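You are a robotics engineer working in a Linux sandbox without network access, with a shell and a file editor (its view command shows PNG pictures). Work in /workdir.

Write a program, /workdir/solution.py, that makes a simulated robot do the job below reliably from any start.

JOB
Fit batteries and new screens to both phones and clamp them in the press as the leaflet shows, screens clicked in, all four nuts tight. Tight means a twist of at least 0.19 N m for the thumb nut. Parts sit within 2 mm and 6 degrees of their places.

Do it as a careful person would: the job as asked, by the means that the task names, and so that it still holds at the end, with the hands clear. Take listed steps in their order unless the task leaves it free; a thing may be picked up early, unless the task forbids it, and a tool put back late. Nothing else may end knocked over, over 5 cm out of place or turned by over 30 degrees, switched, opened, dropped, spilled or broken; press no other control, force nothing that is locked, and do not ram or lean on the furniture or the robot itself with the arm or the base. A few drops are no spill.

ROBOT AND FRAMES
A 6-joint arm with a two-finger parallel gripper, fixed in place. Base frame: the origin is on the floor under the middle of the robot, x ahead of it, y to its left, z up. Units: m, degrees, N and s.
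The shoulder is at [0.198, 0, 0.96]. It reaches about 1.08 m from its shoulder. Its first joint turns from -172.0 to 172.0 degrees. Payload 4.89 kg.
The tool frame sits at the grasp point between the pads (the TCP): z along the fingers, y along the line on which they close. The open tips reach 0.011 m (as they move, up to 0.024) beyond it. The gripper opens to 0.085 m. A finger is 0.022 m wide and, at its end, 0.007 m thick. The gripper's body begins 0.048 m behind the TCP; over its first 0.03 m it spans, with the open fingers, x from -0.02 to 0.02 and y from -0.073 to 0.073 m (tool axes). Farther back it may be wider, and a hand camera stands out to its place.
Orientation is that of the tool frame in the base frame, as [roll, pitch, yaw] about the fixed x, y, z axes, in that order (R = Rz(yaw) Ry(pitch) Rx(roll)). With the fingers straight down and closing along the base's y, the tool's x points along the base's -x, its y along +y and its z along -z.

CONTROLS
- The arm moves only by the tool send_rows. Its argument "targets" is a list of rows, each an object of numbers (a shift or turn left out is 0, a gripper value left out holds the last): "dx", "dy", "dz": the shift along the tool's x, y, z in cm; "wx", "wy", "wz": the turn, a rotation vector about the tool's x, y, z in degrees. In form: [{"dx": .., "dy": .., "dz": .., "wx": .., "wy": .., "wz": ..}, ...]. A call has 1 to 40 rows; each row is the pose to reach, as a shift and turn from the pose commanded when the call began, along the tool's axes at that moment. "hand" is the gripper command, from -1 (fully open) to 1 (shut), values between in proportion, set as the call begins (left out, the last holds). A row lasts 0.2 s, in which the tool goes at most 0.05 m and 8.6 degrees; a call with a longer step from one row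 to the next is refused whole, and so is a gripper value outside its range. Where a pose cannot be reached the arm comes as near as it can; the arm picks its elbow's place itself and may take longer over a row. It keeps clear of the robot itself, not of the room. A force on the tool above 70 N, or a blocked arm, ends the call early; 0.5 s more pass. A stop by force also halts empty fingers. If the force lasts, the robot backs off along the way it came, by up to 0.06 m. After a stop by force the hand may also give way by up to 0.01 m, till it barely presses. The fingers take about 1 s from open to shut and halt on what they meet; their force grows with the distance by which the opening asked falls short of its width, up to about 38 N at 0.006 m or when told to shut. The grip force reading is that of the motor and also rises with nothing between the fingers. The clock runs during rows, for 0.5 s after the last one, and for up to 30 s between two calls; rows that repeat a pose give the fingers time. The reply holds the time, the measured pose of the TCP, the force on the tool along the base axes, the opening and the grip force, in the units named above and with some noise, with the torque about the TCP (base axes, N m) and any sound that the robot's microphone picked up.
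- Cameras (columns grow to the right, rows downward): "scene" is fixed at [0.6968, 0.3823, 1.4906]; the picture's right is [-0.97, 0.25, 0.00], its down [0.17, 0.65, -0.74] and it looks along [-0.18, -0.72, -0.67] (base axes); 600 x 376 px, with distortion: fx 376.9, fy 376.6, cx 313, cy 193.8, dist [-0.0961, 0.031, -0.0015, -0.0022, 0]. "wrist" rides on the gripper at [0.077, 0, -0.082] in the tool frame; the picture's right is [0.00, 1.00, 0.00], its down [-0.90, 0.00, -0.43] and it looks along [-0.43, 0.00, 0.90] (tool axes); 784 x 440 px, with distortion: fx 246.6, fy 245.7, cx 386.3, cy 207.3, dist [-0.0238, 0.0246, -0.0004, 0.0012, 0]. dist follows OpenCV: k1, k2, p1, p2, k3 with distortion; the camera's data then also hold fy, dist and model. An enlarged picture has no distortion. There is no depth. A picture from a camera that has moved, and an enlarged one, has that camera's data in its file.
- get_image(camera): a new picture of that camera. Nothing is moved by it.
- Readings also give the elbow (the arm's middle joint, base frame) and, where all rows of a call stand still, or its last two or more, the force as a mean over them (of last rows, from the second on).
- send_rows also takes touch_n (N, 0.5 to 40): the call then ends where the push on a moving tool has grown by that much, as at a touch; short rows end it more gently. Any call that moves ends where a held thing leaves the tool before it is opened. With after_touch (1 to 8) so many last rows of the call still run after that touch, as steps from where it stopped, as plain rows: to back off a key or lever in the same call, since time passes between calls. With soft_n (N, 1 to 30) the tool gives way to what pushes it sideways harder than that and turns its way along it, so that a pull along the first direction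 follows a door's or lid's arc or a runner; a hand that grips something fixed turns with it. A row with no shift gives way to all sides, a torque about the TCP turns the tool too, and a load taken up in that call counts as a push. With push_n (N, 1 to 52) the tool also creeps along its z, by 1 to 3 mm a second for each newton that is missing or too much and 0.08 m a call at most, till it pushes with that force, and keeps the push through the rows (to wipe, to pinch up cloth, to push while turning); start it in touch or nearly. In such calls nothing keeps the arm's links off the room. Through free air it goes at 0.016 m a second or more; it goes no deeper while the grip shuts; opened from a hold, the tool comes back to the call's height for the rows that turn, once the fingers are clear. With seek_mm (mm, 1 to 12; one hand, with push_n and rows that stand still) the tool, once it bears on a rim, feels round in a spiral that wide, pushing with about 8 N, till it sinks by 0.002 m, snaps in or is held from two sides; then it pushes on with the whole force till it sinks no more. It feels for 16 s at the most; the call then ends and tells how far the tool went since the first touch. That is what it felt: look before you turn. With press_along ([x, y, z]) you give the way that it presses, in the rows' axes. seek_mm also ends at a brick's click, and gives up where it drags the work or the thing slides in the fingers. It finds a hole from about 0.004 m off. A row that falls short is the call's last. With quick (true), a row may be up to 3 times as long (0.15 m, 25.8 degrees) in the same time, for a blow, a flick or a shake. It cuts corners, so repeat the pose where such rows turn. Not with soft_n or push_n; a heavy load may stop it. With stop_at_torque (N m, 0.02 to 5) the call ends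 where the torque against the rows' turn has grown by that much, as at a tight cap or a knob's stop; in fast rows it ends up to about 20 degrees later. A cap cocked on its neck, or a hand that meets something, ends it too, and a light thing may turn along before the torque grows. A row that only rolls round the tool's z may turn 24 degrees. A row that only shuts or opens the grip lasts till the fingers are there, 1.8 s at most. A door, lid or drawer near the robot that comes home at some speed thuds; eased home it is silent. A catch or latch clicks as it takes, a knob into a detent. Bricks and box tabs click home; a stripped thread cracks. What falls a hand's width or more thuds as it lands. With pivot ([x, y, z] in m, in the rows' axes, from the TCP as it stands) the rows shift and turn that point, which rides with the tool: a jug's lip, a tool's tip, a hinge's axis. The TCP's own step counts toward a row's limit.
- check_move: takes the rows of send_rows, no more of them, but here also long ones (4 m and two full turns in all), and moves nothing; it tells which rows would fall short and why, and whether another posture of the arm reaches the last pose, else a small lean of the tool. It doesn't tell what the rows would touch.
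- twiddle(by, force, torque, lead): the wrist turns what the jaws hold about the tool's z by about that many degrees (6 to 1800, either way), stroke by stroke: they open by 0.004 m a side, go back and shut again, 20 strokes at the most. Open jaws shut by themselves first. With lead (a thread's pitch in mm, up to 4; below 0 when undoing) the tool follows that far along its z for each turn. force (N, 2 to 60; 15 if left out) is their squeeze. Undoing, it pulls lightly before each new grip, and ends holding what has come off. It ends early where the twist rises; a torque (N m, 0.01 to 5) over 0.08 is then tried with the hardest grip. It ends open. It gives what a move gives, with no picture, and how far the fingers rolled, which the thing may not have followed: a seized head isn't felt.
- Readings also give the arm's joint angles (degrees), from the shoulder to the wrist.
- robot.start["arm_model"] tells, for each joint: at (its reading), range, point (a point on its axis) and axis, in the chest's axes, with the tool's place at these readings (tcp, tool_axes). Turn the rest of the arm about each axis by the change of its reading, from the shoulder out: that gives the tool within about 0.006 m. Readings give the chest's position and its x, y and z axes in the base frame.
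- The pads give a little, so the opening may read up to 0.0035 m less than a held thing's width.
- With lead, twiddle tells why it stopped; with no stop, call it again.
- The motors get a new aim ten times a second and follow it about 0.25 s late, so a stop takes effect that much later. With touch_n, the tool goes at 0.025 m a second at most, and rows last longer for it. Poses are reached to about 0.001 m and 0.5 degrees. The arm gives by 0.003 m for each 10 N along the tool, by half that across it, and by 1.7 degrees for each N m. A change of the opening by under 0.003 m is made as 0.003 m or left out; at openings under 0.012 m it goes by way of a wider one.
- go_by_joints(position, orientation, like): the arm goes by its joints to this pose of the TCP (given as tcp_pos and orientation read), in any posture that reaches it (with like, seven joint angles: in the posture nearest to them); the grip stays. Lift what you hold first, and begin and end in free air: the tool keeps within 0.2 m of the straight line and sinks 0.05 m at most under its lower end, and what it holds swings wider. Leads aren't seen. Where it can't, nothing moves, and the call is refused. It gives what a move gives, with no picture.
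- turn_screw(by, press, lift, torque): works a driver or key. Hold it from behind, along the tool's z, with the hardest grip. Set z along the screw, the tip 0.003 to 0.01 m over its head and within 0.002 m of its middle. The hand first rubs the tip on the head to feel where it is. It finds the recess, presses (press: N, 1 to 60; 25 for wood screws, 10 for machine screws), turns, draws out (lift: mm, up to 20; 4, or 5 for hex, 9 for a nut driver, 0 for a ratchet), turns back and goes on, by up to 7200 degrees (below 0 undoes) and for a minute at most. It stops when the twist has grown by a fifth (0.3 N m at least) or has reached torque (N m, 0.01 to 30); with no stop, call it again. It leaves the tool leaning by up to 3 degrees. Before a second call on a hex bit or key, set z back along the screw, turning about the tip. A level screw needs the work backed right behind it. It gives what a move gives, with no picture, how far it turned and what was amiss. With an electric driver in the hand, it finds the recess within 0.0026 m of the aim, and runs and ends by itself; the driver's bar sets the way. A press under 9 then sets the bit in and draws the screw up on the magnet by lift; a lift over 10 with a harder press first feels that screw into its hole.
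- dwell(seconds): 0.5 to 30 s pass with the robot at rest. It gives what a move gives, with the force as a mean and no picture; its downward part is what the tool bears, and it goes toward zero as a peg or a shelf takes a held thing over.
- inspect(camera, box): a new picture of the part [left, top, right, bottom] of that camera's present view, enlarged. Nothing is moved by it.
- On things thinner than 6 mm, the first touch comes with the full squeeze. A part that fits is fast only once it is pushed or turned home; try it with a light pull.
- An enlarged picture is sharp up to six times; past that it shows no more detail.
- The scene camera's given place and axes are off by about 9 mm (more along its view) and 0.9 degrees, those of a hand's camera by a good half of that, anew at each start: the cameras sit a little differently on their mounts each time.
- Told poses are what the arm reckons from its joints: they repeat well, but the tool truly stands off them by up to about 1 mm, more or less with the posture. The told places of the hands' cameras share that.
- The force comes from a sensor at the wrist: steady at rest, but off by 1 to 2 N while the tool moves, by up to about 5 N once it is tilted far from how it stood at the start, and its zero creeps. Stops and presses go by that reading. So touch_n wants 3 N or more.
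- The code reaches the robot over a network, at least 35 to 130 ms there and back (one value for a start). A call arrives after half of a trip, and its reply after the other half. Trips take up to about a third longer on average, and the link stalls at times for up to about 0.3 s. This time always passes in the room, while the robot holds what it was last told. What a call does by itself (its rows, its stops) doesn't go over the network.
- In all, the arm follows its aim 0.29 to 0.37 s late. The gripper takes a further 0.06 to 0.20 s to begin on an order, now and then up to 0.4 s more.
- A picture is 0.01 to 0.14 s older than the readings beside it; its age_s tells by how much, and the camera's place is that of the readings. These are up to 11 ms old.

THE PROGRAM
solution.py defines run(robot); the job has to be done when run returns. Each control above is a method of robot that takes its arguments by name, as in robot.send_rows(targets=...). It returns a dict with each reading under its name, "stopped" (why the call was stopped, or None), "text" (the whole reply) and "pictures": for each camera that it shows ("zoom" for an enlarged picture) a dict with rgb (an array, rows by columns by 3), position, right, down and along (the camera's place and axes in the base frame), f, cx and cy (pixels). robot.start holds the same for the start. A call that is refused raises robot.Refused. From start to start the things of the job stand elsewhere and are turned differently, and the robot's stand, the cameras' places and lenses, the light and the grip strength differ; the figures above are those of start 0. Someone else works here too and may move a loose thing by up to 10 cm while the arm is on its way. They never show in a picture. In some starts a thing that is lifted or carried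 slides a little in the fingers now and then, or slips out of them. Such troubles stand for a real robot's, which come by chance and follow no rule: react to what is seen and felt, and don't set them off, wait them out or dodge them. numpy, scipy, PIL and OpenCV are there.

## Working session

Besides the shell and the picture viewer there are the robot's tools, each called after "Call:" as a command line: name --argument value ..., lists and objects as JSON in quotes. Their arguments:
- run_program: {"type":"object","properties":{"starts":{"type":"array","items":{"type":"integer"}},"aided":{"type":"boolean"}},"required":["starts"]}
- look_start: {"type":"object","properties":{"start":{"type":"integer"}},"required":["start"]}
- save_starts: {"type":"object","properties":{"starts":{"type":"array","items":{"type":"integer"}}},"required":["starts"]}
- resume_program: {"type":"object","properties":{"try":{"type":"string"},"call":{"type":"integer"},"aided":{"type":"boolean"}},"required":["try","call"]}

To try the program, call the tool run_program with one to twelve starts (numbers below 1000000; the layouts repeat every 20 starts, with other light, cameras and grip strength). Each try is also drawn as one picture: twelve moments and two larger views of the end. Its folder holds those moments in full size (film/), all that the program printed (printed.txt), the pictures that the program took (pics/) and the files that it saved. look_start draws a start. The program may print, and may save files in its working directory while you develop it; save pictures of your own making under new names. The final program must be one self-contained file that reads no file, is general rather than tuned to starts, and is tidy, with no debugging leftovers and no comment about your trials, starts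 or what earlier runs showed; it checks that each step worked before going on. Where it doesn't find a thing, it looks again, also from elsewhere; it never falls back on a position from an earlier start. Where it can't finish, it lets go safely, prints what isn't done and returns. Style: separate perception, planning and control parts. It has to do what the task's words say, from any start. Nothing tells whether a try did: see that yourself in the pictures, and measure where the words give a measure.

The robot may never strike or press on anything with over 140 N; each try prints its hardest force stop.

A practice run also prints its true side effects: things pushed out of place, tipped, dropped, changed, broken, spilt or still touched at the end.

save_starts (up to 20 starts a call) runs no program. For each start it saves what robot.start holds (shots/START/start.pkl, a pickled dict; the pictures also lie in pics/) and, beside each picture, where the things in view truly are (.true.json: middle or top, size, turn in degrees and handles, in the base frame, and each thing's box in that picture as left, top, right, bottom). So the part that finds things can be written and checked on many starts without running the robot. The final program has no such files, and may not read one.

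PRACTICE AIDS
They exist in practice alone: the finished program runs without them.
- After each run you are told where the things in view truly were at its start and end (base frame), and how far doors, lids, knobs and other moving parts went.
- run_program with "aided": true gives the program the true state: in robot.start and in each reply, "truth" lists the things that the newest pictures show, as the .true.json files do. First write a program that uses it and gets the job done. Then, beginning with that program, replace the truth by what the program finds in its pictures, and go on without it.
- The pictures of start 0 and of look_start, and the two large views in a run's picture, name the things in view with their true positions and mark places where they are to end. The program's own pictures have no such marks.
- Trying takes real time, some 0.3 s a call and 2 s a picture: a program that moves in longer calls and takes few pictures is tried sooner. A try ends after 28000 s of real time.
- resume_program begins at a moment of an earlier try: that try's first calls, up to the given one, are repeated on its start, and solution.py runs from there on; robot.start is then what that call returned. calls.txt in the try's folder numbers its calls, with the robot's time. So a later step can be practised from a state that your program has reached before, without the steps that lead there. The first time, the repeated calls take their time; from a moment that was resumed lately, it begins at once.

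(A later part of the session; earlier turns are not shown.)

```bash
cd /workdir; cat src/e_control.py
```

```text
# ======================================================================================
# Control
# ======================================================================================

class Arm:
    """Moves the tool to poses in the base frame.

    Rows count from the commanded pose, which the readings show only to about a millimetre, so
    that pose is reckoned from the rows sent and corrected by the readings in a Kalman filter.
    """
    SCATTER = np.array([0.32] * 3 + [0.15] * 3) ** 2
    MAX_ROWS = 40

    def __init__(self, robot):
        self.robot = robot
        self.sounds = []        # each snap and pop of a screen, with the place of the tool
        self.take_reading(robot.start)

    def take_reading(self, reply):
        """Start the reckoning afresh from a reply."""
        self.reply = reply
        self.aim, self.doubt = self.pose, np.diag(2 * self.SCATTER)

    @property
    def pose(self):
        return Pose(1000 * np.array(self.reply["tcp_pos"]), turn("xyz", self.reply["orientation"]))

    @property
    def gap(self):
        return 1000 * self.reply["finger_gap"]

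    @property
    def force(self):
        return np.array(self.reply.get("mean force", self.reply["wrist_force"]), float)

    @property
    def twist(self):
        """The torque with which the tool is resisted in a clockwise turn, seen from above."""
        return -self.reply["ft_torque"][2]

    @property
    def holds(self):
        return self.reply["grip_force"] > 4 and self.gap > 5

    def send(self, poses, gap=None, **options):
        """Run one row for each pose; tell whether the call was stopped."""
        steps = [(self.aim.inverse() @ pose).twist().round(1) for pose in poses]
        rows = [dict(zip(("dx", "dy", "dz", "wx", "wy", "wz"), map(float, [*step[:3] / 10, *step[3:]])))
                for step in steps]
        if gap is not None:
            options["hand"] = float(np.clip(1 - 2 * gap / FULL_GAP, -1, 1))
        reply = self.robot.send_rows(targets=rows, **options)
        stop = reply["stopped"] or ("out of reach" if "short by" in reply["text"] else None)
        if stop and "as much as was asked" in stop and "push_n" not in options and length(steps[-1][:3]) > 0:
            self.reply = reply
            way = self.aim.R @ steps[-1][:3] / length(steps[-1][:3])
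            self.aim = Pose(self.aim.p + way * (way @ (self.pose.p - self.aim.p)), self.aim.R)
            self.doubt[:3, :3] += np.outer(way, way) * self.SCATTER[0]
        elif stop or "push_n" in options:
            self.take_reading(reply)
        else:
            self.reply = reply
            self.reckon(steps[-1])
        self.sounds += [(sound, self.pose.p) for sound in re.findall("snap|pop", str(reply.get("heard", "")))]
        return bool(stop)

    def reckon(self, step):
        shift = self.aim.R @ step[:3]
        self.aim = self.aim @ Pose.from_twist(step)
        spread = np.eye(6)
        spread[:3, 3:] = np.radians(np.cross(np.eye(3), shift)).T
        self.doubt = spread @ self.doubt @ spread.T + np.diag(0.01 * self.SCATTER)
        moved = np.array([length(shift[:2]) > 3] * 2 + [abs(shift[2]) > 3] + [length(step[3:]) > 1.5] * 3)
        if moved.any():
            error = Pose(self.pose.p - self.aim.p, self.pose.R @ self.aim.R.T).twist()
            seen = np.eye(6)[moved]
            gain = self.doubt @ seen.T @ np.linalg.inv(seen @ self.doubt @ seen.T + np.diag(self.SCATTER[moved]))
            fix = Pose.from_twist(gain @ error[moved])
            self.aim = Pose(self.aim.p + fix.p, fix.R @ self.aim.R)
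            self.doubt -= gain @ seen @ self.doubt

    def follow(self, poses, **options):
        """Pass through any number of poses and come to rest; tell whether the way was cut short."""
        calls = [poses[first:first + self.MAX_ROWS - 1] for first in range(0, len(poses), self.MAX_ROWS - 1)]
        return any(self.send(rows + rows[-1:], **options) for rows in calls)

    def move(self, goal, step=40.0, **options):
        """Go straight to a pose, `step` millimetres a row; tell whether the way was cut short."""
        return self.follow(between(self.aim, goal, step, 8.0), **options)

    def grip(self, gap):
        self.send([self.aim] * 3, gap=gap)

    def lower(self, goal, force=6.0):
        """Creep to a pose; tell whether something was touched on the way."""
        return self.move(goal, step=1.0, touch_n=force)

    def roll(self, angle, step, **options):
        """Turn about the tool's axis, `step` degrees a row; tell whether the turn was cut short."""
        angles = np.linspace(0, angle, int(np.ceil(abs(angle) / step)) + 1)[1:]
        return self.send([self.aim @ Pose.level((0, 0, 0), a) for a in (*angles, angle)], **options)


@dataclass
class Hold:
    """How a part lies in the tool's frame, and the pose that the camera makes out for it then."""
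    part: Part
    pose: Pose
    look: Pose

    @property
    def load(self):
        """Points all over the part's faces."""
        xs, ys = (np.linspace(-size / 2, size / 2, int(size / 12) + 2) for size in self.part.size[:2])
        return self.pose @ box_corners(xs, ys, (0, self.part.size[2]))


class Hand:
    """Feels, takes, carries and sets down parts."""
    PECKS = [(0, 0), (0, 0)] + [size * turn("z", angle)[:2, 0] for size in (1.0, 2.0) for angle in (90, 270, 0, 180)]

    def __init__(self, arm, camera, planner):
        self.arm, self.camera, self.planner, self.bench = arm, camera, planner, planner.bench

    def go(self, goal, **options):
        """Travel through free air; tell whether the tool got there."""
        return not any(self.arm.move(pose, **options) for pose in self.planner.route(self.arm.aim, goal))

    def touch(self, tool, rise, fall, gap=SHUT):
        """Set the fingertips on what they meet between `rise` over a tool pose and `fall` under it."""
        self.go(tool.at_height(max(tool.p[2] + rise, self.planner.travel_height(tool))), gap=gap)
        if self.arm.move(tool.raised(rise), step=5.0, touch_n=5.0):
            self.arm.move(self.arm.aim.raised(3))
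        return self.arm.lower(tool.raised(-fall), force=3.5)

    def feel(self, place, height, doubt=3.0, rub=0.0):
        """By how much the top at a place of the press's frame exceeds a height, after rubbing it in a circle."""
        tool = self.bench.fingertips_at((*place, height))
        if self.touch(tool, doubt + 2, doubt + 3):
            pressing = self.arm.aim.raised(-2.5)
            circle = [pressing.shifted(offset) for offset in ring(2 * rub, 0, 12)] if rub else []
            self.arm.send([pressing] * 2 + circle + circle[:1] + [pressing] * 2)
        felt = self.arm.pose.p[2] - tool.p[2]
        self.arm.move(self.arm.aim.at_height(self.planner.travel_height(tool)))
        return felt

    def is_latched(self, bay):
        """Whether the last thing heard of the screen in a bay was that it snapped in."""
        heard = [sound for sound, place in self.arm.sounds if (self.bench.press.inverse() @ place)[0] * bay > 0]
        return heard[-1:] == ["snap"]

    def click(self, bay, height):
        """Press on what lies in a bay, up to this height, until its screen snaps in; tell whether it did."""
        tool = self.bench.fingertips_at((bay, 0, height))
        if not self.is_latched(bay) and self.touch(tool, 5, 4):
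            for _ in range(12):
                if self.is_latched(bay) or self.arm.force[2] > 50:
                    break
                self.arm.send([self.arm.aim.raised(-2)] * 3)
            self.arm.move(tool.raised(15), step=8.0)
        return self.is_latched(bay)

    def drag(self, seen, goal):
        """Slide and turn a flat part under the fingertips, till it lies over a goal. They press on its higher side."""
        pose, (width, extent, _), gap = seen.pose, seen.part.size, 14.0 if seen.part.is_slab else SHUT
        spot = (pose.tilt > 2.5) * unit(pose.R[2] * (1, 1, 0)) * (width / 2 - 16, extent / 6, 0) + (0, 0, seen.part.top)
        tool = Pose(pose @ spot + (0, 0, tip_reach(gap)), pointing_down(pose.yaw + 90 * seen.part.is_slab))
        if abs(wrap(tool.yaw - self.bench.heading)) > 90:
            tool = tool @ Pose.level((0, 0, 0), 180)
        if self.touch(tool, 9, 8, gap):
            self.arm.send([self.arm.aim.raised(-1.5)] * 2)
            end = Pose.level(goal.p, goal.yaw) @ Pose.level(pose.p, pose.yaw).inverse() @ self.arm.aim
            end = end.at_height(self.arm.aim.p[2])
            step = np.clip(length(end.p - self.arm.aim.p) / 3, 0.5, 4.5)
            self.arm.follow(between(self.arm.aim, end, step, 2.0), push_n=6.0, touch_n=18.0)
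        self.arm.move(self.arm.aim.raised(15))

    def take(self, seen, grasp, confirm):
        """Take a part that has been seen; return how it lies in the fingers, or None if that failed."""
        part, pose, width = seen.part, grasp.part, seen.part.size[0]
        if not self.go(grasp.tool.shifted(grasp.way_in).raised(8), gap=grasp.opening):
            self.planner.failed.append(grasp.tool)
            return None
        if confirm:
            pose = self.spot(part, pose)[0]
            if pose is None:
                return None
        tool = pose @ grasp.part.inverse() @ grasp.tool
        self.arm.move(tool.shifted(grasp.way_in))
        if grasp.pinch:
            self.pinch(tool, width)
        else:
            self.close_on(part, pose, tool, grasp.opening)
        if not self.arm.holds or abs(self.arm.gap - width + 1) > 2.5:
            self.arm.grip(grasp.opening)
            self.planner.failed.append(grasp.tool)
            return None
        pose = pose.shifted(-(self.arm.pose.inverse() @ pose.p)[1] * self.arm.pose.R[:, 1])
        resting, look = self.spot(part, pose)
        hold = Hold(part, *(self.arm.pose.inverse() @ (found or pose) for found in (resting, look)))
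        self.arm.move(self.arm.aim.raised(12), step=6.0)
        return hold if self.arm.holds else None

    def close_on(self, part, pose, tool, opening):
        """Lower the open fingers round a part, and close them if they get deep enough."""
        width, _, height = part.size
        if self.arm.move(tool, step=2.5, touch_n=5.0):
            self.arm.move(self.arm.aim.raised(max(0.0, tip_reach(width) - tip_reach(opening) - self.planner.LEEWAY)))
        if bite(part, pose, self.arm.pose) > -0.1 * height - 0.3:
            self.arm.grip(width - part.squeeze)

    def pinch(self, tool, width):
        """Press the fingertips on the ground beside a thin part, and close them little by little."""
        self.arm.lower(tool.raised(-3), force=3.5)
        if self.arm.pose.p[2] < tool.p[2] + 3:
            self.arm.send([self.arm.aim.raised(-3)] * 2)
            for spare in (3, 0, -3, -6):
                self.arm.grip(width + spare)

    def spot(self, part, pose):
        """Look at a part close by; return its pose on the plane of the pose expected, and the pose as it looks."""
        view = self.camera.shoot(pose @ part.corners(10))
        seen = recognise([view], part, pose, (3, 3, 1, 0.3, 0.3, 3), least=0.55)
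        return (on_plane(view, seen, pose), seen.pose) if seen else (None, None)

    def measure(self, hold):
        """Look whether the part has slid in the fingers; return how it lies now."""
        view = self.camera.shoot(self.arm.pose @ hold.pose @ hold.part.corners(10))
        look = view.tool.inverse() @ after_slide(view, hold.part, view.tool @ hold.look)
        slide = (hold.look.inverse() @ look).twist()
        if length(slide[:3]) < 0.8 and length(slide[3:]) < 1.0:
            return hold
        return Hold(hold.part, look @ hold.look.inverse() @ hold.pose, look)

    def carry(self, hold, tool):
        """Bring the held part over a tool pose; tell whether it is still held."""
        poses = self.planner.low_route(self.arm.aim, tool, whole_hand(self.arm.gap, hold.load))
        return not self.arm.follow(poses) and self.arm.holds

    def release(self, hold):
        self.arm.grip(hold.part.size[0] + 5.5)
        self.arm.move(self.arm.aim.raised(25))

    def place(self, step, hold):
        """Set the held part in its place and let go; tell whether it got there in the fingers."""
        seat = self.bench.seat(step)
        if not step.part.symmetry:
            seat = seat @ Pose.level((0, 0, 0), self.bench.heading - (seat @ hold.pose.inverse()).yaw)
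        if not self.carry(hold, seat @ hold.pose.inverse()):
            return False
        for offset in self.PECKS if step.on_stud else self.PECKS[:2]:
            hold = self.measure(hold)
            tool = seat @ Pose((*offset, 0)) @ hold.pose.inverse()
            self.arm.move(tool.at_height(max(self.arm.aim.p[2], tool.p[2] + step.entry)))
            if not self.arm.move(tool.raised(step.entry), step=5.0, touch_n=6.0):
                self.arm.lower(tool.raised(-2))
            if not self.arm.holds:
                return False
            if self.arm.pose.p[2] - tool.p[2] < step.slack:
                self.release(hold)
                return True
            self.arm.move(self.arm.aim.at_height(max(self.arm.aim.p[2], tool.p[2] + step.entry) + 2), step=4.0)
        return False

    def set_down(self, hold, lean):
        """Put the held part on the mat with the tool at this lean, or else where the tool is."""
        tool = self.planner.parking(hold.load, lean)
        if tool is not None and self.carry(hold, tool):
            self.arm.move(tool.raised(4), step=10.0)
        self.let_go()

    def let_go(self):
        """Lower whatever is held until it rests on something, and open."""
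        if self.arm.holds:
            self.arm.move(self.arm.aim.raised(-120), step=2.5, touch_n=5.0)
            self.arm.grip(self.arm.gap + 9)
            self.arm.move(self.arm.aim.raised(25))


class Spanner:
    """Turns the thumb nuts with the fingers."""
    OPENING, STROKE = 35.0, 9       # the stroke in facets

    def __init__(self, hand):
        self.hand, self.arm, self.bench = hand, hand.arm, hand.bench
        self.swings = {}            # for each nut, the tool's swing at which the fingers lie on its facets

    def play(self, step, expected):
        """Feel how far a nut stands over the place where it is tight."""
        return expected + self.hand.feel(step.place[:2], NUT_SEAT + NUT.size[2] + expected)

    def grasp_at(self, step, play, swing):
        return self.bench.fingertips_at((*step.place[:2], NUT_SEAT + play + 4), swing)

    def straddle(self, step, play, swing):
        """Lower the open fingers round a nut, at the swing nearest to this one that meets its facets."""
        swing += wrap((self.swings.get(step, swing) - swing) * 360 / FACET) * FACET / 360
        tool = self.grasp_at(step, play, swing)
        self.hand.go(tool.raised(16), gap=self.OPENING)
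        self.arm.move(tool, step=2.5, touch_n=5.0)
        return swing

    def let_go(self, step):
        self.swings[step] = wrap(self.arm.pose.yaw - self.bench.heading)
        self.arm.grip(self.OPENING)

    def spin(self, step, play, facets):
        """Turn a nut by so many of its facets: down while it is free, or up."""
        sense = int(np.sign(facets))
        strokes = [sense * min(self.STROKE, abs(facets) - done) for done in range(0, abs(facets), self.STROKE)]
        swing = self.straddle(step, play, strokes[0] * FACET / 2) if strokes else 0
        for count, stroke in enumerate(strokes):
            if count:
                self.arm.roll(wrap(self.arm.aim.yaw - self.bench.heading) - swing, 22)
                self.arm.move(self.grasp_at(step, play, swing))
            self.arm.grip(NUT.size[0] - 4 if sense > 0 else SHUT)
            self.arm.roll(stroke * FACET, 22 if sense > 0 else 8, stop_at_torque=0.15 if sense > 0 else 1.0)
            self.let_go(step)
            play -= stroke * FACET / 360 * THREAD_PITCH

    def nip(self, step):
        """Turn a nut on by a facet, or until it is tight; return by how many degrees it went and the twist that it bore."""
        swing = self.straddle(step, 0.0, FACET / 2)
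        idle = self.arm.twist
        self.arm.grip(SHUT)
        tight = self.arm.roll(FACET, 2.2, stop_at_torque=max(0.05, TIGHTENING_TORQUE - (self.arm.twist - idle)))
        twist = self.arm.twist - idle
        self.let_go(step)
        return min(FACET, swing - self.swings[step]) if tight else FACET, twist
```

```bash
cd /workdir; cat src/c_perception.py
```

```text
# ======================================================================================
# Perception
# ======================================================================================

def picture_pose(picture):
    axes = np.stack([picture["right"], picture["down"], picture["along"]], axis=1)
    u, _, vt = np.linalg.svd(axes)
    return Pose(1000 * np.array(picture["position"]), u @ vt)


def sample(image, pixels):
    """The image's values at an array of (column, row) places with at least two dimensions."""
    return cv2.remap(image, pixels.astype(np.float32), None, cv2.INTER_LINEAR, borderMode=cv2.BORDER_REPLICATE)


class View:
    """An undistorted picture and the camera that took it.

    `error` is what the told camera data lack: a twist of the mount, a shift of the picture's
    centre and a change of the focal length, the last two in hundredths of the focal length.
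    """

    def __init__(self, picture, error=np.zeros(9), tool=None, gap=FULL_GAP):
        self.picture, self.tool = picture, tool
        self.rgb = picture["rgb"].astype(np.float32)
        self.told = picture_pose(picture)
        self.correct(error)
        self.clear = np.zeros(self.rgb.shape[:2], np.uint8)
        self.clear[2:-2, 2:-2] = 1
        if tool is not None:
            self.clear = self.without([tool @ hull for hull in finger_hulls(gap)])

    def correct(self, error):
        f = self.picture["f"]
        self.pose = self.told @ Pose.from_twist(error)
        self.centre = np.array([self.picture["cx"], self.picture["cy"]]) - 0.5 + f * error[6:8] / 100
        self.f = f * (1 + error[8] / 100)

    def project(self, points):
        seen = (points - self.pose.p) @ self.pose.R
        return self.centre + self.f * seen[..., :2] / np.maximum(seen[..., 2:], 1.0)

    def on_level(self, pixels, z):
        """Where the rays through these pixels meet the level z."""
        rays = np.c_[(pixels - self.centre) / self.f, np.ones(len(pixels))] @ self.pose.R.T
        return self.pose.p + rays * ((z - self.pose.p[2]) / np.minimum(rays[:, 2:], -0.05))

    def scale_at(self, point):
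        """Pixels for each millimetre."""
        return self.f / max(1.0, (point - self.pose.p) @ self.pose.R[:, 2])

    def without(self, hulls):
        """The mask of the clear pixels that these convex bodies don't cover."""
        mask = self.clear.copy()
        for hull in hulls:
            cv2.fillConvexPoly(mask, cv2.convexHull(self.project(hull).round().clip(-1e4, 1e4).astype(np.int32)), 0)
        return mask

    def shows(self, pixels, mask=None):
        places = pixels.astype(np.float32).reshape(-1, pixels.shape[-2], 2)
        return cv2.remap(self.clear if mask is None else mask, places, None, cv2.INTER_NEAREST).reshape(pixels.shape[:-1]) > 0

    def colours(self, points):
        """The colours at those of the points that are in sight."""
        pixels = self.project(points)
        return sample(self.rgb, pixels[None])[0][self.shows(pixels)]


class Matches:
    """The edges of a picture that lie within `reach` millimetres of a shape's edges."""
    STEP, BLUR, FAINTEST = 0.33, 1.0, 1.2

    def __init__(self, view, edges, pose, reach):
        points = edges.seen_from(pose.inverse() @ view.pose.p)
        top, normals = pose @ points, edges.normals @ pose.R.T
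        pixels = view.project(top)
        along = view.project(top + 0.1 * np.cross(pose.R[:, 2], normals)) - pixels
        along /= np.linalg.norm(along, axis=1, keepdims=True) + 1e-9
        across = along[:, ::-1] * (1, -1)
        across *= np.sign(np.sum((view.project(top + 0.1 * normals) - pixels) * across, axis=1, keepdims=True))
        feet = points - np.outer(edges.walls, (0, 0, 1))
        wall = np.maximum(0, np.sum((view.project(pose @ feet) - pixels) * across, axis=1))
        self.scale = view.scale_at(pose.p)
        reach = max(1.5, reach * self.scale)

        offsets = np.arange(-reach - 2, min(wall.max(), 60) + reach + 2, self.STEP)
        lines = pixels[:, None] + across[:, None] * offsets[:, None]
        profiles = [sample(view.rgb, lines + k * along[:, None]) for k in (-2, -1, 0, 1, 2)]
        slope = gaussian_filter1d(np.mean(profiles, axis=0), self.BLUR / self.STEP, axis=1, order=1) / self.STEP
        skew = gaussian_filter1d(np.tensordot([-0.2, -0.1, 0, 0.1, 0.2], profiles, 1), self.BLUR / self.STEP, axis=1)
        strength = np.where(edges.tints.any(axis=1, keepdims=True),
                            -np.einsum("nsc,nc->ns", slope, edges.tints), np.sqrt(np.mean(slope ** 2, axis=2)))
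        miss = np.minimum(abs(offsets), abs(offsets - wall[:, None]))
        peak = (strength >= np.roll(strength, 1, axis=1)) & (strength > np.roll(strength, -1, axis=1))
        peak &= (strength > self.FAINTEST) & (miss <= reach) & view.shows(lines)
        peak &= np.linalg.norm(skew, axis=2) < 0.5 * np.linalg.norm(slope, axis=2)
        merit = peak * np.sqrt(abs(strength)) * np.exp(-(miss / reach) ** 2)
        rows, best = np.arange(len(top)), merit.argmax(axis=1).clip(1, len(offsets) - 2)
        before, at, after = (strength[rows, best + k] for k in (-1, 0, 1))
        offset = offsets[best] + self.STEP * (before - after) / (2 * np.minimum(before - 2 * at + after, -1e-6))

        self.in_sight = view.shows(pixels + 2 * across) & view.shows(pixels - 2 * across)
        self.found = found = self.in_sight & (merit[rows, best] > 0)
        on_foot = abs(offset - wall) < abs(offset)
        self.view, self.across = view, across[found]
        self.points = np.where(on_foot[:, None], feet, points)[found]
        self.pixels = (pixels + across * offset[:, None])[found]
        self.weights = np.sqrt(at[found] / (at[found] + 5.0))

    def misses(self, pose):
        """By how many pixels the shape at this pose misses each edge."""
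        return np.sum((self.view.project(pose @ self.points) - self.pixels) * self.across, axis=1)

    def agreement(self, pose):
        """The share of the shape's edges in sight that the picture confirms."""
        confirmed = np.sum(abs(self.misses(pose)) < max(0.8, 0.35 * self.scale))
        return confirmed / max(self.in_sight.sum(), 0.5 * len(self.in_sight))


def fit(views, edges, guess, doubt, reaches=(4.0, 2.0, 1.0, 0.5)):
    """The pose that lays the edges on the pictures best, and how well the pictures agree.

    `doubt` is the spread of the guess: three shifts and three turns in the shape's own axes.
    """
    doubt, twist = np.maximum(doubt, 0.001), np.zeros(6)
    for reach in reaches:
        matches = [Matches(view, edges, guess @ Pose.from_twist(twist), reach) for view in views]
        weights = np.concatenate([match.weights / max(0.4, 0.25 * reach * match.scale) for match in matches])

        def residuals(x):
            pose = guess @ Pose.from_twist(x)
            return np.r_[softened(np.concatenate([match.misses(pose) for match in matches]) * weights), x / doubt]

        twist = least_squares(residuals, twist, method="lm", xtol=1e-4, ftol=1e-4).x
    pose = guess @ Pose.from_twist(twist)
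    return pose, float(np.mean([match.agreement(pose) for match in matches]))


def softened(misses):
    """Residuals whose squares grow only linearly for outliers."""
    return misses / np.sqrt(np.hypot(1, misses))


class EdgeMap:
    """A picture laid flat on the level z round a point, as edge strengths in eight directions."""
    DIRECTIONS = 8

    def __init__(self, view, centre, radius, cell):
        self.cell, count = cell, int(radius / cell)
        self.corner = np.array(centre, float) - (count * cell, count * cell, 0)
        rows, columns = np.mgrid[:2 * count + 1, :2 * count + 1]
        pixels = view.project(self.corner + cell * np.dstack([columns, rows, 0 * rows]))
        flat = sample(cv2.GaussianBlur(view.rgb, (0, 0), max(0.5, 0.5 * cell * view.scale_at(centre))), pixels)
        self.clear = view.shows(pixels)
        dx, dy = (cv2.Sobel(np.sqrt(flat + 10), cv2.CV_32F, *order) / 8 for order in ((1, 0), (0, 1)))
        xx, yy, xy = np.mean(dx * dx, axis=2), np.mean(dy * dy, axis=2), np.mean(dx * dy, axis=2)
        size, double_angle = np.hypot(xx - yy, 2 * xy) ** 0.5, np.arctan2(2 * xy, xx - yy)
        strength = size ** 2 / (size ** 2 + 0.2 ** 2) * (cv2.erode(self.clear.astype(np.uint8), None) > 0)
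        self.layers = []
        for direction in range(self.DIRECTIONS):
            layer = strength * np.maximum(0, np.cos(double_angle - 2 * np.pi * direction / self.DIRECTIONS)) ** 2
            self.layers.append((255 * (0.5 * layer + 0.5 * cv2.dilate(layer, None))).astype(np.uint8))

    def candidates(self, edges, yaws, count):
        """The level poses (at the map's height) where the edges find most support, best first."""
        pick = np.linspace(0, len(edges.points) - 1, min(72, len(edges.points))).astype(int)
        points, normals = edges.seen_from((0, 0, 1000))[pick] / self.cell, edges.normals[pick]
        pad = int(np.linalg.norm(points[:, :2], axis=1).max()) + 2
        layers, size = [np.pad(layer, pad).astype(np.uint16) for layer in self.layers], len(self.clear)
        best, best_yaw = np.zeros((size, size), np.uint16), np.zeros((size, size))
        for yaw in yaws:
            shifts = (points @ turn("z", yaw).T).round().astype(int) + pad
            angles = np.degrees(np.arctan2(normals[:, 1], normals[:, 0])) + yaw
            total = np.zeros_like(best)
            for (x, y, _), direction in zip(shifts, np.round(angles / 180 * self.DIRECTIONS).astype(int)):
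                total += layers[direction % self.DIRECTIONS][y:y + size, x:x + size]
            best_yaw[total > best] = yaw
            best = np.maximum(best, total)
        rows, columns = np.nonzero((best == cv2.dilate(best, np.ones((7, 7)))) & self.clear & (best > 50 * len(pick)))
        order = np.argsort(-best[rows, columns].astype(int))[:count]
        return [Pose.level(self.corner + self.cell * np.array([x, y, 0]), best_yaw[y, x])
                for y, x in zip(rows[order], columns[order])]


class Camera:
    """The wrist camera."""

    def __init__(self, robot, arm):
        self.robot, self.arm = robot, arm
        self.full = robot.start["pictures"]["wrist"]
        self.told_mount = arm.pose.inverse() @ picture_pose(self.full)
        self.error = np.zeros(9)

    @property
    def mount(self):
        return self.told_mount @ Pose.from_twist(self.error)

    def stand_to_see(self, target, heading, lean, slant, distance):
        """The tool pose from which the line of sight to a point is `slant` off the tool's axis."""
        R = pointing_down(heading, lean)
        return Pose(target - R @ (self.mount.p + turn("y", -slant) @ (0, 0, distance)), R)

    def shoot(self, points=None):
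        """Take a picture, enlarged so that it just holds the points."""
        size = np.array(self.full["rgb"].shape[1::-1], float)
        low, high = np.zeros(2), size
        if points is not None:
            seen = (self.arm.pose @ self.mount).inverse() @ points
            pixels = (self.full["cx"], self.full["cy"]) + self.full["f"] * seen[:, :2] / np.maximum(seen[:, 2:], 1.0)
            low, high = pixels.min(axis=0).clip(0, size), pixels.max(axis=0).clip(0, size)
            half = size / 2 * np.clip(((high - low) / size).max(), 1 / 6, 1)
            middle = ((low + high) / 2).clip(half, size - half)
            low, high = np.maximum(middle - half, 0), np.minimum(middle + half, size)
        picture = self.robot.inspect(camera="wrist", box=[*map(float, low), *map(float, high)])["pictures"]["zoom"]
        return View(picture, self.error, picture_pose(picture) @ self.told_mount.inverse(), self.arm.gap)

    def calibrate(self, matches, guess):
        """Find the camera's error from the labels' edges in several views; return the pose of the press.

        The height of the press is taken from the guess, since upright views cannot tell it from the camera's.
        """
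        doubt = np.array([10, 10, 10, 2, 2, 2, 0.5, 0.5, 0.5])

        def press(x):
            return guess @ Pose.level((x[9], x[10], 0), x[11])

        def residuals(x):
            for match in matches:
                match.view.correct(x[:9])
            misses = np.concatenate([match.misses(press(x)) for match in matches]) / 0.5
            return np.r_[softened(misses), x[:9] / doubt]

        x = least_squares(residuals, np.r_[self.error, np.zeros(3)], method="lm").x
        self.error = x[:9]
        return press(x)


def find_mat(robot):
    """The middle of the green work mat, from the scene camera; None if it shows none."""
    height, width = robot.start["pictures"]["scene"]["rgb"].shape[:2]
    view = View(robot.inspect(camera="scene", box=[0, 0, width, height])["pictures"]["zoom"])
    red, green, blue = cv2.split(view.rgb)
    rows, columns = np.nonzero((green > 1.2 * red) & (green > 1.1 * blue) & (green > 40))
    if len(rows) < 200:
        return None
    return np.median(view.on_level(np.c_[columns, rows], BENCH_HEIGHT), axis=0)


def find_press(view, near, radius):
    """The press, known by the gold and the blue label in its bays; None if the view doesn't show it."""
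    for guess in EdgeMap(view, near, radius, 2.5).candidates(LABELS, range(0, 180, 4), 12):
        for half_turn in (0, 180):
            pose, agreement = fit([view], LABELS, guess @ Pose.level((0, 0, 0), half_turn),
                                  (20, 20, 20, 2, 2, 10), reaches=(6, 3, 1.5, 0.7))
            if agreement > 0.7:
                return pose
    return None


def find_leaflet(view, press):
    """The level pose of the middle of the leaflet's foot; None if the view doesn't show it."""
    xs = np.linspace(-LEAFLET_WIDTH / 2, LEAFLET_WIDTH / 2, 40)
    foot = edges_of([(x, 0, 0) for x in xs] + [(x, 2, 0) for x in xs[[0, -1] * 5]],
                    [(0, -1, 0)] * 40 + [(-1, 0, 0), (1, 0, 0)] * 5, ANY)
    guesses = EdgeMap(view, press @ (0, 220, MAT_LEVEL), 350, 2.0).candidates(foot, press.yaw + np.arange(-45, 45, 1.5), 12)
    fits = [fit([view], LEAFLET, guess @ Pose(R=turn("x", LEAFLET_SLOPE)), (20, 20, 20, 3, 3, 5), (20, 10, 5, 2, 1))
            for guess in guesses]
    pose, agreement = max(fits, key=lambda result: result[1], default=(None, 0))
    return Pose.level(pose.p, pose.yaw) if agreement > 0.6 else None


@dataclass(eq=False)
class Sighting:
    part: Part
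    pose: Pose
    agreement: float
    view: View

    @property
    def is_sure(self):
        return self.agreement > 0.85

    def is_at(self, other):
        """Whether both sightings are of the same thing in the same place."""
        alike = any(self.part in shapes and other.part in shapes for shapes in SHAPES.values())
        return alike and length((other.pose.p - self.pose.p)[:2]) < 0.7 * self.part.size[0]


def recognise(views, part, guess, doubt, least=0.72):
    """The part near a guessed pose, or None if the pictures don't bear it out."""
    pose, agreement = fit(views, part.edges, guess, part.freedom * doubt)

    def colours_at(points):
        colours = views[0].colours(pose @ points)
        return colours if len(colours) else np.full((1, 3), np.nan)

    return Sighting(part, pose, agreement, views[0]) if agreement > least and part.test(colours_at) else None


def on_plane(view, seen, plane):
    """The pose of a part that has been seen, given that it rests on the plane of this pose."""
    x, y, _ = plane.inverse() @ seen.pose.p
    guess = plane @ Pose.level((x, y, 0), (plane.inverse() @ seen.pose).yaw)
    return fit([view], seen.part.edges, guess, seen.part.freedom * (3, 3, 0, 0, 0, 3), reaches=(1.5, 1.0))[0]


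def after_slide(view, part, before):
    """The pose of a held part, which may have slid and pitched between the fingers since it lay at `before`."""
    def merit(seen):
        _, along, up, pitch, _, _ = (before.inverse() @ seen.pose).twist()
        return seen.agreement - 0.01 * (abs(along) + max(-0.5 * up, 3 * up) + 0.7 * abs(pitch))

    slides = [(0, 0), (6, 0), (-6, 0), (14, 0), (-14, 0)] + [(0, pitch) for pitch in (4, -4, 9, -9, 15, -15) if part.symmetry]
    found = [recognise([view], part, before, (0.5, 0.5, 0.3, 0.3, 0.1, 0.3), least=0.5)]
    for (along, pitch), drop in product(slides, (0, 2.5, 5)):
        guess = before @ Pose((0, along, -drop), turn("x", pitch))
        found.append(recognise([view], part, guess, (1, 5, 2, 4 if part.symmetry else 0.3, 0.1, 0.5), least=0.55))
    best = max(filter(None, found), key=lambda seen: merit(seen) + 0.05 * (seen is found[0]), default=None)
    return best.pose if best else before


def guesses(edge_map, part, yaw, count):
    """Level poses that the part may have, best first. Of poses that are alike, the one nearest `yaw` is told."""
    yaws = yaw + np.arange(-90, 90, 3) if part.symmetry else [yaw]
    return [pose @ Pose.level(-part.face.p, half_turn) for pose in edge_map.candidates(part.edges, yaws, count)
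            for half_turn in ((0, 180) if part.symmetry == 360 else (0,))]


def search(view, parts, centre, radius, level, yaw):
    """The parts that lie about level round a point."""
    maps = {rise: EdgeMap(view, (*centre[:2], level + rise), radius, 1.25) for rise in {part.face.p[2] for part in parts}}
    found = [recognise([view], part, guess, (5, 5, 4, 2, 2, 5), least=0.55) for part in parts
             for guess in guesses(maps[part.face.p[2]], part, yaw, 8 if part.symmetry else 16)]
    return distinct(filter(None, found))


def study(views, shapes, centre, radius, levels, yaw, wanted):
    """The `wanted` part of one of these shapes that two views show best, level or leaning; None if they show none."""
    starts = [(part, guesses(EdgeMap(views[0], (*centre[:2], level + part.face.p[2]), radius, 1.25), part, yaw, 8))
              for part in shapes for level in levels]
    doubt, found = (6, 6, 12, 15, 15, 8), []
    for slope in (0, 15, 30, 45):
        for part, poses in starts:
            directions = range(0, 360, 90 if part.symmetry else 45) if slope else [0]
            for pose, direction in product(poses[:4] if slope else poses, directions):
                leaning = Pose.from_twist(part.freedom * np.r_[0, 0, 0, slope * turn("z", direction)[:, 0]])
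                rough = recognise(views[:1], part, pose @ part.face @ leaning @ part.face.inverse(), doubt, least=0.5)
                seen = rough and recognise(views, part, rough.pose, doubt, least=0.66)
                if seen and wanted(seen):
                    found.append(seen)
        if any(seen.agreement > 0.88 for seen in found):
            break
    best = max(found, key=lambda seen: seen.agreement - 0.001 * seen.pose.tilt - 0.002 * length(seen.pose.p - centre),
               default=None)
    return best and straightened(views, best, yaw)


def straightened(views, seen, yaw):
    """A sighting without the slight tilt that is only noise; a round part that leans gets a level x axis."""
    part, pose = seen.part, seen.pose
    if np.radians(pose.tilt) * part.size[1] < 3.6:
        level = Pose.level(pose.p, pose.yaw if part.symmetry else yaw)
        pose = fit(views, part.edges, level, part.freedom * (3, 3, 3, 0, 0, 3), (2, 1, 0.5))[0]
        pose = Pose.level(pose.p, pose.yaw)
    elif not part.symmetry:
        pose = pose @ Pose.level((0, 0, 0), np.degrees(np.arctan2(-pose.R[2, 0], pose.R[2, 1])))
    return Sighting(part, pose, seen.agreement, seen.view)


def brass_spots(view, level):
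    """The places on a level where the view shows brass of about a nut's size."""
    colours = cv2.GaussianBlur(view.rgb, (0, 0), 1.0)
    brass = (excess(colours, 1, 2) > 0.33) & (excess(colours, 0, 2) > 0.3) & (excess(colours, 0, 1) < 0.22)
    _, _, stats, centres = cv2.connectedComponentsWithStats(cv2.morphologyEx(brass * view.clear, cv2.MORPH_CLOSE, None))
    spots = view.on_level(centres[1:], level)
    return [spot for spot, (_, _, width, height, area) in zip(spots, stats[1:])
            if area > 80 * view.scale_at(spot) ** 2 and max(width, height) < 45 * view.scale_at(spot)]


def ground_levels(view, press, places, hidden):
    """The level at a grid of places in the press's frame, from the colours of the boards and their ribs.

    Places that show neither, or are covered by one of the `hidden` convex bodies, get minus infinity.
    """
    mask = cv2.erode(view.without(hidden), None, iterations=2)
    colours, levels = cv2.GaussianBlur(view.rgb, (0, 0), 1.0), np.full(places.shape[:2], -np.inf)
    for level, least_red, least_blue in ((BOARD_LEVEL, -0.1, -0.17), (RIB_LEVEL, 0.15, -0.1)):
        pixels = view.project(press @ (places + (0, 0, level)))
        seen = sample(colours, pixels)
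        match = view.shows(pixels, mask) & (excess(seen, 0, 1) > least_red) & (excess(seen, 2, 1) > least_blue)
        levels[cv2.morphologyEx(match.astype(np.uint8), cv2.MORPH_OPEN, None) > 0] = level
    return levels


def distinct(sightings):
    """Of several sightings of the same thing, keep the best."""
    kept = []
    for seen in sorted(sightings, key=lambda seen: -seen.agreement):
        if not any(seen.is_at(other) for other in kept):
            kept.append(seen)
    return kept
```

```bash
cd /workdir; cat src/a_geometry.py src/b_models.py
```

```text
"""Fit batteries and new screens to two phones and clamp them in the screen press.

Lengths are in millimetres and angles in degrees, except in the calls to the robot.
The frame of a part has its origin in the middle of the underside, x across, y towards the
phone's top end and z up. The frame of the press lies in the middle of its upper face, with
the gold bay at -x.
"""
import re
from dataclasses import dataclass
from itertools import product, takewhile
from typing import Callable

import cv2
import numpy as np
from scipy.ndimage import gaussian_filter1d
from scipy.optimize import least_squares
from scipy.spatial.transform import Rotation


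class Trouble(Exception):
    """A step could not be done."""


# ======================================================================================
# Geometry
# ======================================================================================

def turn(axis, angle):
    return Rotation.from_euler(axis, angle, degrees=True).as_matrix()


def wrap(angle):
    return (angle + 180.0) % 360.0 - 180.0


def length(vector):
    return float(np.linalg.norm(vector))


def unit(vector):
    return np.asarray(vector, float) / max(length(vector), 1e-9)


class Pose:
    """A rigid placement. `pose @ other` chains two poses, `pose @ points` maps points."""

    def __init__(self, p=(0.0, 0.0, 0.0), R=np.eye(3)):
        self.p, self.R = np.array(p, float), np.array(R, float)

    @staticmethod
    def level(p, yaw=0.0):
        return Pose(p, turn("z", yaw))

    @staticmethod
    def from_twist(twist):
        """From a shift and a rotation vector."""
        return Pose(twist[:3], cv2.Rodrigues(np.radians(np.array(twist[3:6], float)))[0])

    def twist(self):
        return np.r_[self.p, Rotation.from_matrix(self.R).as_rotvec(degrees=True)]

    def __matmul__(self, other):
        if isinstance(other, Pose):
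            return Pose(self.p + self.R @ other.p, self.R @ other.R)
        return np.asarray(other, float) @ self.R.T + self.p

    def inverse(self):
        return Pose(-self.R.T @ self.p, self.R.T)

    def raised(self, height):
        return self.shifted((0.0, 0.0, height))

    def shifted(self, shift):
        return Pose(self.p + shift, self.R)

    def at_height(self, z):
        return self.raised(z - self.p[2])

    @property
    def yaw(self):
        return float(np.degrees(np.arctan2(self.R[1, 0], self.R[0, 0])))

    @property
    def tilt(self):
        """The angle between the z axis and the vertical line."""
        return float(np.degrees(np.arccos(min(1.0, abs(self.R[2, 2])))))


def between(start, goal, step, angle):
    """Poses on the straight way to a goal, at most `step` and `angle` apart."""
    way = (start.inverse() @ goal).twist()
    count = max(1, int(np.ceil(max(length(way[:3]) / step, length(way[3:]) / angle))))
    return [start @ Pose.from_twist(way * k / count) for k in range(1, count + 1)]


def pointing_down(heading, lean=0.0):
    """The tool's orientation with the camera's side towards `heading`."""
    return turn("z", heading) @ np.diag([1.0, -1.0, -1.0]) @ turn("y", lean)


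def box_corners(xs, ys, zs):
    return np.array([(x, y, z) for x in xs for y in ys for z in zs], float)


# ======================================================================================
# What the gripper, the press and the parts are like
# ======================================================================================

BENCH_HEIGHT = 750.0    # a first guess only: the height of the press is measured
FULL_GAP, SHUT = 85.3, 0.5


def tip_reach(gap):
    """How far the fingertips stand out beyond the TCP."""
    return float(np.interp(gap, [0, 17.1, 25.2, 34.5, 42.3, 51.3, 59.2, 68.4, FULL_GAP],
                           [24.1, 24.2, 23.8, 23.0, 22.1, 20.6, 19.0, 16.8, 11.0]))


def finger_hulls(gap):
    """Convex bodies in the tool's frame that enclose the fingers and their links."""
    inner, tip = gap / 2, tip_reach(gap)
    pad = box_corners((-12, 12), (inner - 0.5, inner + 9), (tip - 39, tip + 1))
    back = np.r_[box_corners((-9, 9), (inner + 5, inner + 11), [tip - 10]),
                 box_corners((-15, 15), (inner + 2, inner + 26), [tip - 42])]
    links = np.r_[box_corners((-21, 21), (inner + 1, inner + 32), [tip - 36]), box_corners((-21, 21), (4, 75), [-75])]
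    palm = box_corners((-40, 40), (-40, 40), (-75, -62))
    return [hull * (1, side, 1) for hull in (pad, back, links) for side in (-1, 1)] + [palm]


def finger_points(gap):
    """Points in the tool's frame on the ends and the backs of the fingers."""
    profile = [(0.7, 0), (4, 0), (7, 0), (9.5, 6), (11.5, 12), (16, 22), (22, 33)]
    return np.array([(x, side * (gap / 2 + out), tip_reach(gap) - up)
                     for x in np.linspace(-11, 11, 7) for side in (-1, 1) for out, up in profile])


def hand_spheres(gap):
    """Rows of x, y, z and radius in the tool's frame that enclose the hand above its fingers, and the wrist."""
    links = [(0, side * y, z, radius) for side in (-1, 1)
             for y, z, radius in ((gap / 2 + 14, tip_reach(gap) - 46, 18), (gap / 4 + 31, -62, 21))]
    return np.array(links + [(0, 0, -100, 45), (0, 0, -145, 48), (0, 0, -195, 50), (0, 0, -241, 62), (77, 0, -92, 30)])


@dataclass(frozen=True)
class Edges:
    """Points along the edges of a shape."""
    points: np.ndarray
    normals: np.ndarray     # level, and pointing off the face that the edge bounds
    walls: np.ndarray       # the height of the wall that drops from each point
    tints: np.ndarray       # the colour that fades across the edge; zero where any change counts
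    bulges: np.ndarray      # for points on the axis of a cylinder along y: how far towards +x its side shows

    def __add__(self, other):
        return Edges(*(np.concatenate(pair) for pair in zip(vars(self).values(), vars(other).values())))

    def seen_from(self, eye):
        return self.points + np.outer(self.bulges, unit(np.cross((0, 1, 0), eye - self.points.mean(axis=0))))


ANY, LIGHT, DARK = (0, 0, 0), (0.33, 0.33, 0.33), (-0.33, -0.33, -0.33)
YELLOW, BLUE, RED = (0.5, 0.2, -0.7), (-0.7, 0, 0.7), (0.7, -0.7, 0)


def edges_of(points, normals, tint, wall=0.0, bulge=0.0):
    count = len(points)
    return Edges(np.array(points, float), np.array(normals, float), np.full(count, wall),
                 np.tile(np.array(tint, float), (count, 1)), np.full(count, bulge))


def outline(width, extent, radius, centre, tint, wall=0.0):
    """The edge of a rectangle with rounded corners, with as many points on each side."""
    points, normals = [], []
    for quarter in range(4):
        out, side = (width / 2, extent / 2) if quarter % 2 == 0 else (extent / 2, width / 2)
        straight = [(out, y, 0) for y in np.linspace(radius - side, side - radius, 41)[1::2]]
        arc = [turn("z", angle)[:, 0] for angle in (22.5, 45, 67.5) if radius > 2]
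        corner = [(out - radius, side - radius, 0) + radius * normal for normal in arc]
        points += [turn("z", 90 * quarter) @ point + centre for point in straight + corner]
        normals += [turn("z", 90 * quarter) @ normal for normal in [(1, 0, 0)] * len(straight) + arc]
    return edges_of(points, normals, tint, wall)


def ring(diameter, centre, count=24):
    return np.array([turn("z", 360 * k / count)[:, 0] for k in range(count)]) * diameter / 2 + centre


def disc(diameter, height, tint, wall):
    return edges_of(ring(diameter, (0, 0, height), 42), ring(2, 0, 42), tint, wall)


def hole(diameter, centre, tint, wall=0.0):
    return edges_of(ring(diameter, centre), -ring(2, 0), tint, wall)


def stripe(width, y, z, tint):
    """The long edges of a stripe that is 2 mm thick and runs along x."""
    upper, lower = (edges_of([(x, y + side, z) for x in np.linspace(-width / 2, width / 2, 10)], [(0, side, 0)] * 10, tint)
                    for side in (-1, 1))
    return upper + lower


def barrel(diameter, ys, height):
    """The sides of a cylinder that lies along y."""
    left, right = (edges_of([(0, y, height) for y in ys], [(side, 0, 0)] * len(ys), YELLOW, bulge=side * diameter / 2)
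                   for side in (-1, 1))
    return left + right


def barrel_end(diameter, y, height, tint):
    """The upper arc of the end of a cylinder that lies along y."""
    arc = [turn("y", angle) @ (0, y, diameter / 2) + (0, 0, height) for angle in np.linspace(-50, 50, 10)]
    return edges_of(arc, [(0, np.sign(y), 0)] * len(arc), tint)


def slab(size, radius, tint):
    return outline(size[0], size[1], radius, (0, 0, size[2]), tint, wall=size[2])


def patch(xs, ys, z, count=5):
    """Points spread over a rectangle."""
    return box_corners(np.linspace(*xs, count), np.linspace(*ys, count), [z])


BAY_OFFSET, STUD_OFFSET, STUD_HEIGHT = 52.0, 78.0, 33.5
BAYS = (-BAY_OFFSET, BAY_OFFSET)
STUDS = [(bay, end) for bay in BAYS for end in (-STUD_OFFSET, STUD_OFFSET)]
PRESS_SIZE, THREAD_PITCH = (215.0, 199.0), 1.0
GUIDES = (((29.4, 32.4), (38, 52), (0, 6)), ((7, 21), (62.4, 65.4), (0, 6)))        # in each quarter of a bay
RIB_LEVEL, BOARD_LEVEL, MAT_LEVEL = -1.0, -9.0, -14.0       # what parts rest on, from the press's upper face
BENCH_FRONT, BENCH_BACK, BENCH_END = -245.0, 440.0, 630.0
NEIGHBOUR = (-570.0, 50.0)      # the corner of the next workplace
LEAFLET_WIDTH, LEAFLET_HEIGHT, LEAFLET_SLOPE = 420.0, 297.0, 60.0
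LEAFLET = outline(LEAFLET_WIDTH, LEAFLET_HEIGHT, 0, (0, LEAFLET_HEIGHT / 2, 0), LIGHT)
LABELS = outline(44, 100, 4, (-BAY_OFFSET, 0, 0), YELLOW) + outline(44, 100, 4, (BAY_OFFSET, 0, 0), BLUE)


# Each of these tests takes a function that gives the colours at points in the part's frame.

def excess(colours, first, second):
    """How far one channel outweighs another in each colour, from -1 to 1."""
    return (colours[..., first] - colours[..., second]) / (colours[..., first] + colours[..., second] + 10)


def balance(colours, first, second):
    return float(np.median(excess(colours, first, second)))


def brightness(colours):
    return float(np.median(colours.mean(axis=1))) + 5


def is_grey(colours):
    """Grey things take on some of the green of the mat."""
    return abs(balance(colours, 0, 2)) < 0.2 and -0.3 < balance(colours, 0, 1) < 0.17


def body_test(warm):
    def test(colours_at):
        floor = colours_at(patch((-22, 22), (-40, 25), 1))
        rim = balance(colours_at(outline(56.4, 122.4, 7.2, (0, 0, 7), ANY).points), 0, 2) - balance(floor, 0, 2)
        board = colours_at(np.r_[patch((-20, 20), (34.5, 37), 4), patch((8, 20), (36, 43), 4)])
        return (rim if warm else -rim) > 0.06 and balance(board, 1, 0) - balance(floor, 1, 0) > 0.04
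    return test


def screen_test(white):
    def test(colours_at):
        display = np.percentile(colours_at(patch((-20, 20), (-45, 40), 2, 7)).mean(axis=1), 25) + 5
        bezel = brightness(colours_at(patch((-20, 20), (50, 52), 2)))
        slot = colours_at(patch((-5, 5), (54.8, 55.2), 2))
        sides = brightness(colours_at(outline(54.5, 114, 0, (0, 0, 2), ANY).points))
        if white:
            return min(bezel, sides) > 2.2 * display and brightness(slot) < 1.15 * bezel
        return display < 70 and sides < 2.2 * display and brightness(slot) > 1.35 * bezel and is_grey(slot)
    return test


def battery_test(colours_at):
    ends = [(colours_at(patch((-11, 11), (25.5 * end, 28.5 * end), 4, 12)),
             colours_at(patch((-13, 13), (31.5 * end, 33 * end), 4))) for end in (-1, 1)]
    return all(letters.mean() + 5 > 1.06 * brightness(blank) and is_grey(blank) for letters, blank in ends)


def pad_test(colours_at):
    return balance(colours_at(patch((-22, 22), (-52, 52), 5)), 0, 1) > 0.3


def plate_test(colours_at):
    face = colours_at(patch((-22, 22), (-60, 60), 8))
    return is_grey(face) and brightness(face) > 80


def washer_test(colours_at):
    face = colours_at(ring(12.5, (0, 0, 2)))
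    roughness = np.median(abs(np.diff(face.mean(axis=1), append=face[0].mean())))
    return is_grey(face) and roughness < 0.05 * brightness(face)


def brass_test(points):
    def test(colours_at):
        face = colours_at(points)
        return balance(face, 0, 2) > 0.08 and balance(face, 1, 2) > 0.08 and -0.15 < balance(face, 0, 1) < 0.25
    return test


@dataclass(frozen=True, eq=False)
class Part:
    name: str
    size: tuple             # width between the fingers, length and height
    edges: Edges
    test: Callable          # tells the part, and which way round it lies, by its colours
    symmetry: int           # the turn after which it is the same again; 0 for a round part
    tips: float             # the height of the fingertips over its underside in a full grasp
    squeeze: float = 4.0    # by how much the opening asked falls short of its width
    bite: float = 0.0       # how far the fingertips must pass its middle, lest they ride over it

    @property
    def is_slab(self):
        return self.size[1] > 2 * self.size[0]

    @property
    def top(self):
        """The height of the surface in the middle; a phone body is hollow."""
        return 1.4 if self.size is BODY_SIZE else self.size[2]

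    @property
    def freedom(self):
        """Which of the three shifts and the three turns change its look."""
        return np.array([1, 1, 1, 1, not self.edges.bulges.any(), self.symmetry > 0])

    @property
    def face(self):
        """The middle of the edges by which it is known."""
        return Pose((0, 0, self.edges.points[:, 2].mean()))

    def corners(self, margin=0.0):
        x, y = self.size[0] / 2 + margin, self.size[1] / 2 + margin
        return box_corners((-x, x), (-y, y), (0, self.size[2]))


BODY_SIZE, SCREEN_SIZE, BATTERY_SIZE = (58, 124, 7), (58, 124, 2), (34, 72, 4)
PAD_SIZE, PLATE_SIZE, NUT_SIZE = (54, 118, 5), (56, 180, 8), (25.6, 25.6, 15)
GOLD_BODY = Part("gold phone body", BODY_SIZE, slab(BODY_SIZE, 8, YELLOW), body_test(True), 360, -3.0)
BLUE_BODY = Part("blue phone body", BODY_SIZE, slab(BODY_SIZE, 8, BLUE), body_test(False), 360, -3.0)
BATTERY = Part("battery", BATTERY_SIZE, slab(BATTERY_SIZE, 1, ANY), battery_test, 180, -3.0)
WHITE_SCREEN = Part("white screen", SCREEN_SIZE, slab(SCREEN_SIZE, 8, ANY) + outline(51, 101.6, 0, (0, -2.5, 2), DARK),
                    screen_test(True), 360, -5.0)
BLACK_SCREEN = Part("black screen", SCREEN_SIZE, slab(SCREEN_SIZE, 8, ANY) + stripe(12, 55, 2, LIGHT),
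                    screen_test(False), 360, -5.0)
PAD = Part("pad", PAD_SIZE, slab(PAD_SIZE, 6, RED), pad_test, 180, -4.0)
PLATE = Part("plate", PLATE_SIZE, slab(PLATE_SIZE, 6.5, ANY) + hole(7, (0, STUD_OFFSET, 8), ANY)
             + hole(7, (0, -STUD_OFFSET, 8), ANY), plate_test, 180, -4.0, squeeze=8.0)
WASHER = Part("washer", (18, 18, 2), disc(18, 2, ANY, 2) + hole(6.8, (0, 0, 2), ANY, 2),
              washer_test, 0, -5.0, squeeze=9.0, bite=2.8)
NUT = Part("nut", NUT_SIZE, disc(25.6, 15, ANY, 10) + hole(6.6, (0, 0, 15), LIGHT),
           brass_test(ring(17, (0, 0, 15))), 0, 1.0, squeeze=8.0)
SCREENS = (WHITE_SCREEN, BLACK_SCREEN)
PARTS = (GOLD_BODY, BLUE_BODY, BATTERY, WHITE_SCREEN, BLACK_SCREEN, PAD, PLATE, WASHER, NUT)

# A nut that has fallen may show its collar, or lie on its side with the collar towards -y.
UPTURNED_NUT = Part("upturned nut", NUT_SIZE, disc(25.6, 10, ANY, 10) + hole(6.6, (0, 0, 15), LIGHT),
                    brass_test(ring(20, (0, 0, 10))), 0, 0.5, squeeze=8.0)
LYING_NUT = Part("lying nut", (25.6, 20, 25.4),
                 barrel(25.5, np.linspace(-4, 4, 9), 12.7) + barrel_end(25.5, 5, 12.7, ANY) + barrel_end(25.5, -5, 12.7, ANY)
                 + barrel(14, np.linspace(-9, -6.5, 5), 12.7) + barrel_end(14, -10, 12.7, YELLOW),
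                 brass_test(patch((-8, 8), (-4, 4), 23)), 360, 7.0, squeeze=8.0)
SHAPES = {part: (part,) for part in PARTS} | {NUT: (NUT, UPTURNED_NUT, LYING_NUT)}


@dataclass(frozen=True)
class Step:
    """A part and where it goes: x, y and the height of its underside in the frame of the press."""
    part: Part
    place: tuple
    entry: float        # how high above its place it is lined up
    slack: float        # how far above its place it may be let go
    tolerance: float    # how far off its place it may lie

    def __str__(self):
        end = "" if self.part.is_slab else " at the back" if self.place[1] > 0 else " at the front"
        return f"{self.part.name}{end} in the {'gold' if self.place[0] < 0 else 'blue'} bay"

    @property
    def on_stud(self):
        return self.part in (PLATE, WASHER, NUT)

    @property
    def may_catch(self):
        """Whether the part goes into a close fit, where it can hang on an edge."""
        return self.part in (GOLD_BODY, BLUE_BODY, BATTERY, PLATE)

    @property
    def probe(self):
        """Where the fingertips can feel the part, and the height that they should find there."""
        x, y, z = self.place
        if self.part is WASHER:
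            return (x, y - 15.5 * np.sign(y)), z + 1.6
        return (x, y), z + self.part.top


STEPS = ([Step(body, (bay, 0, 0), 12, 12, 1.4) for body, bay in zip((GOLD_BODY, BLUE_BODY), BAYS)]
         + [Step(BATTERY, (bay, -9, 1.5), 11, 11, 1.4) for bay in BAYS]
         + [Step(screen, (bay, 0, 7.3), 9, 9, 1.1) for screen, bay in zip(SCREENS, BAYS)]
         + [Step(PAD, (bay, 0, 8.2), 8, 8, 1.2) for bay in BAYS]
         + [Step(PLATE, (bay, 0, 13.2), 24, 6.5, 1.6) for bay in BAYS]
         + [Step(WASHER, (*stud, 21.2), 17, 9.5, 1.6) for stud in STUDS]
         + [Step(NUT, (*stud, 29.1), 8, 2.4, 1.4) for stud in STUDS])
NUT_SEAT = 23.0                 # the height of the underside of a tight nut
FACET = 360 / 14                # of a nut's rim
TIGHTENING_TORQUE = 0.25        # N m, at which a turn is stopped
PROOF_TORQUE = 0.21             # N m, that a tight nut bears at rest
```

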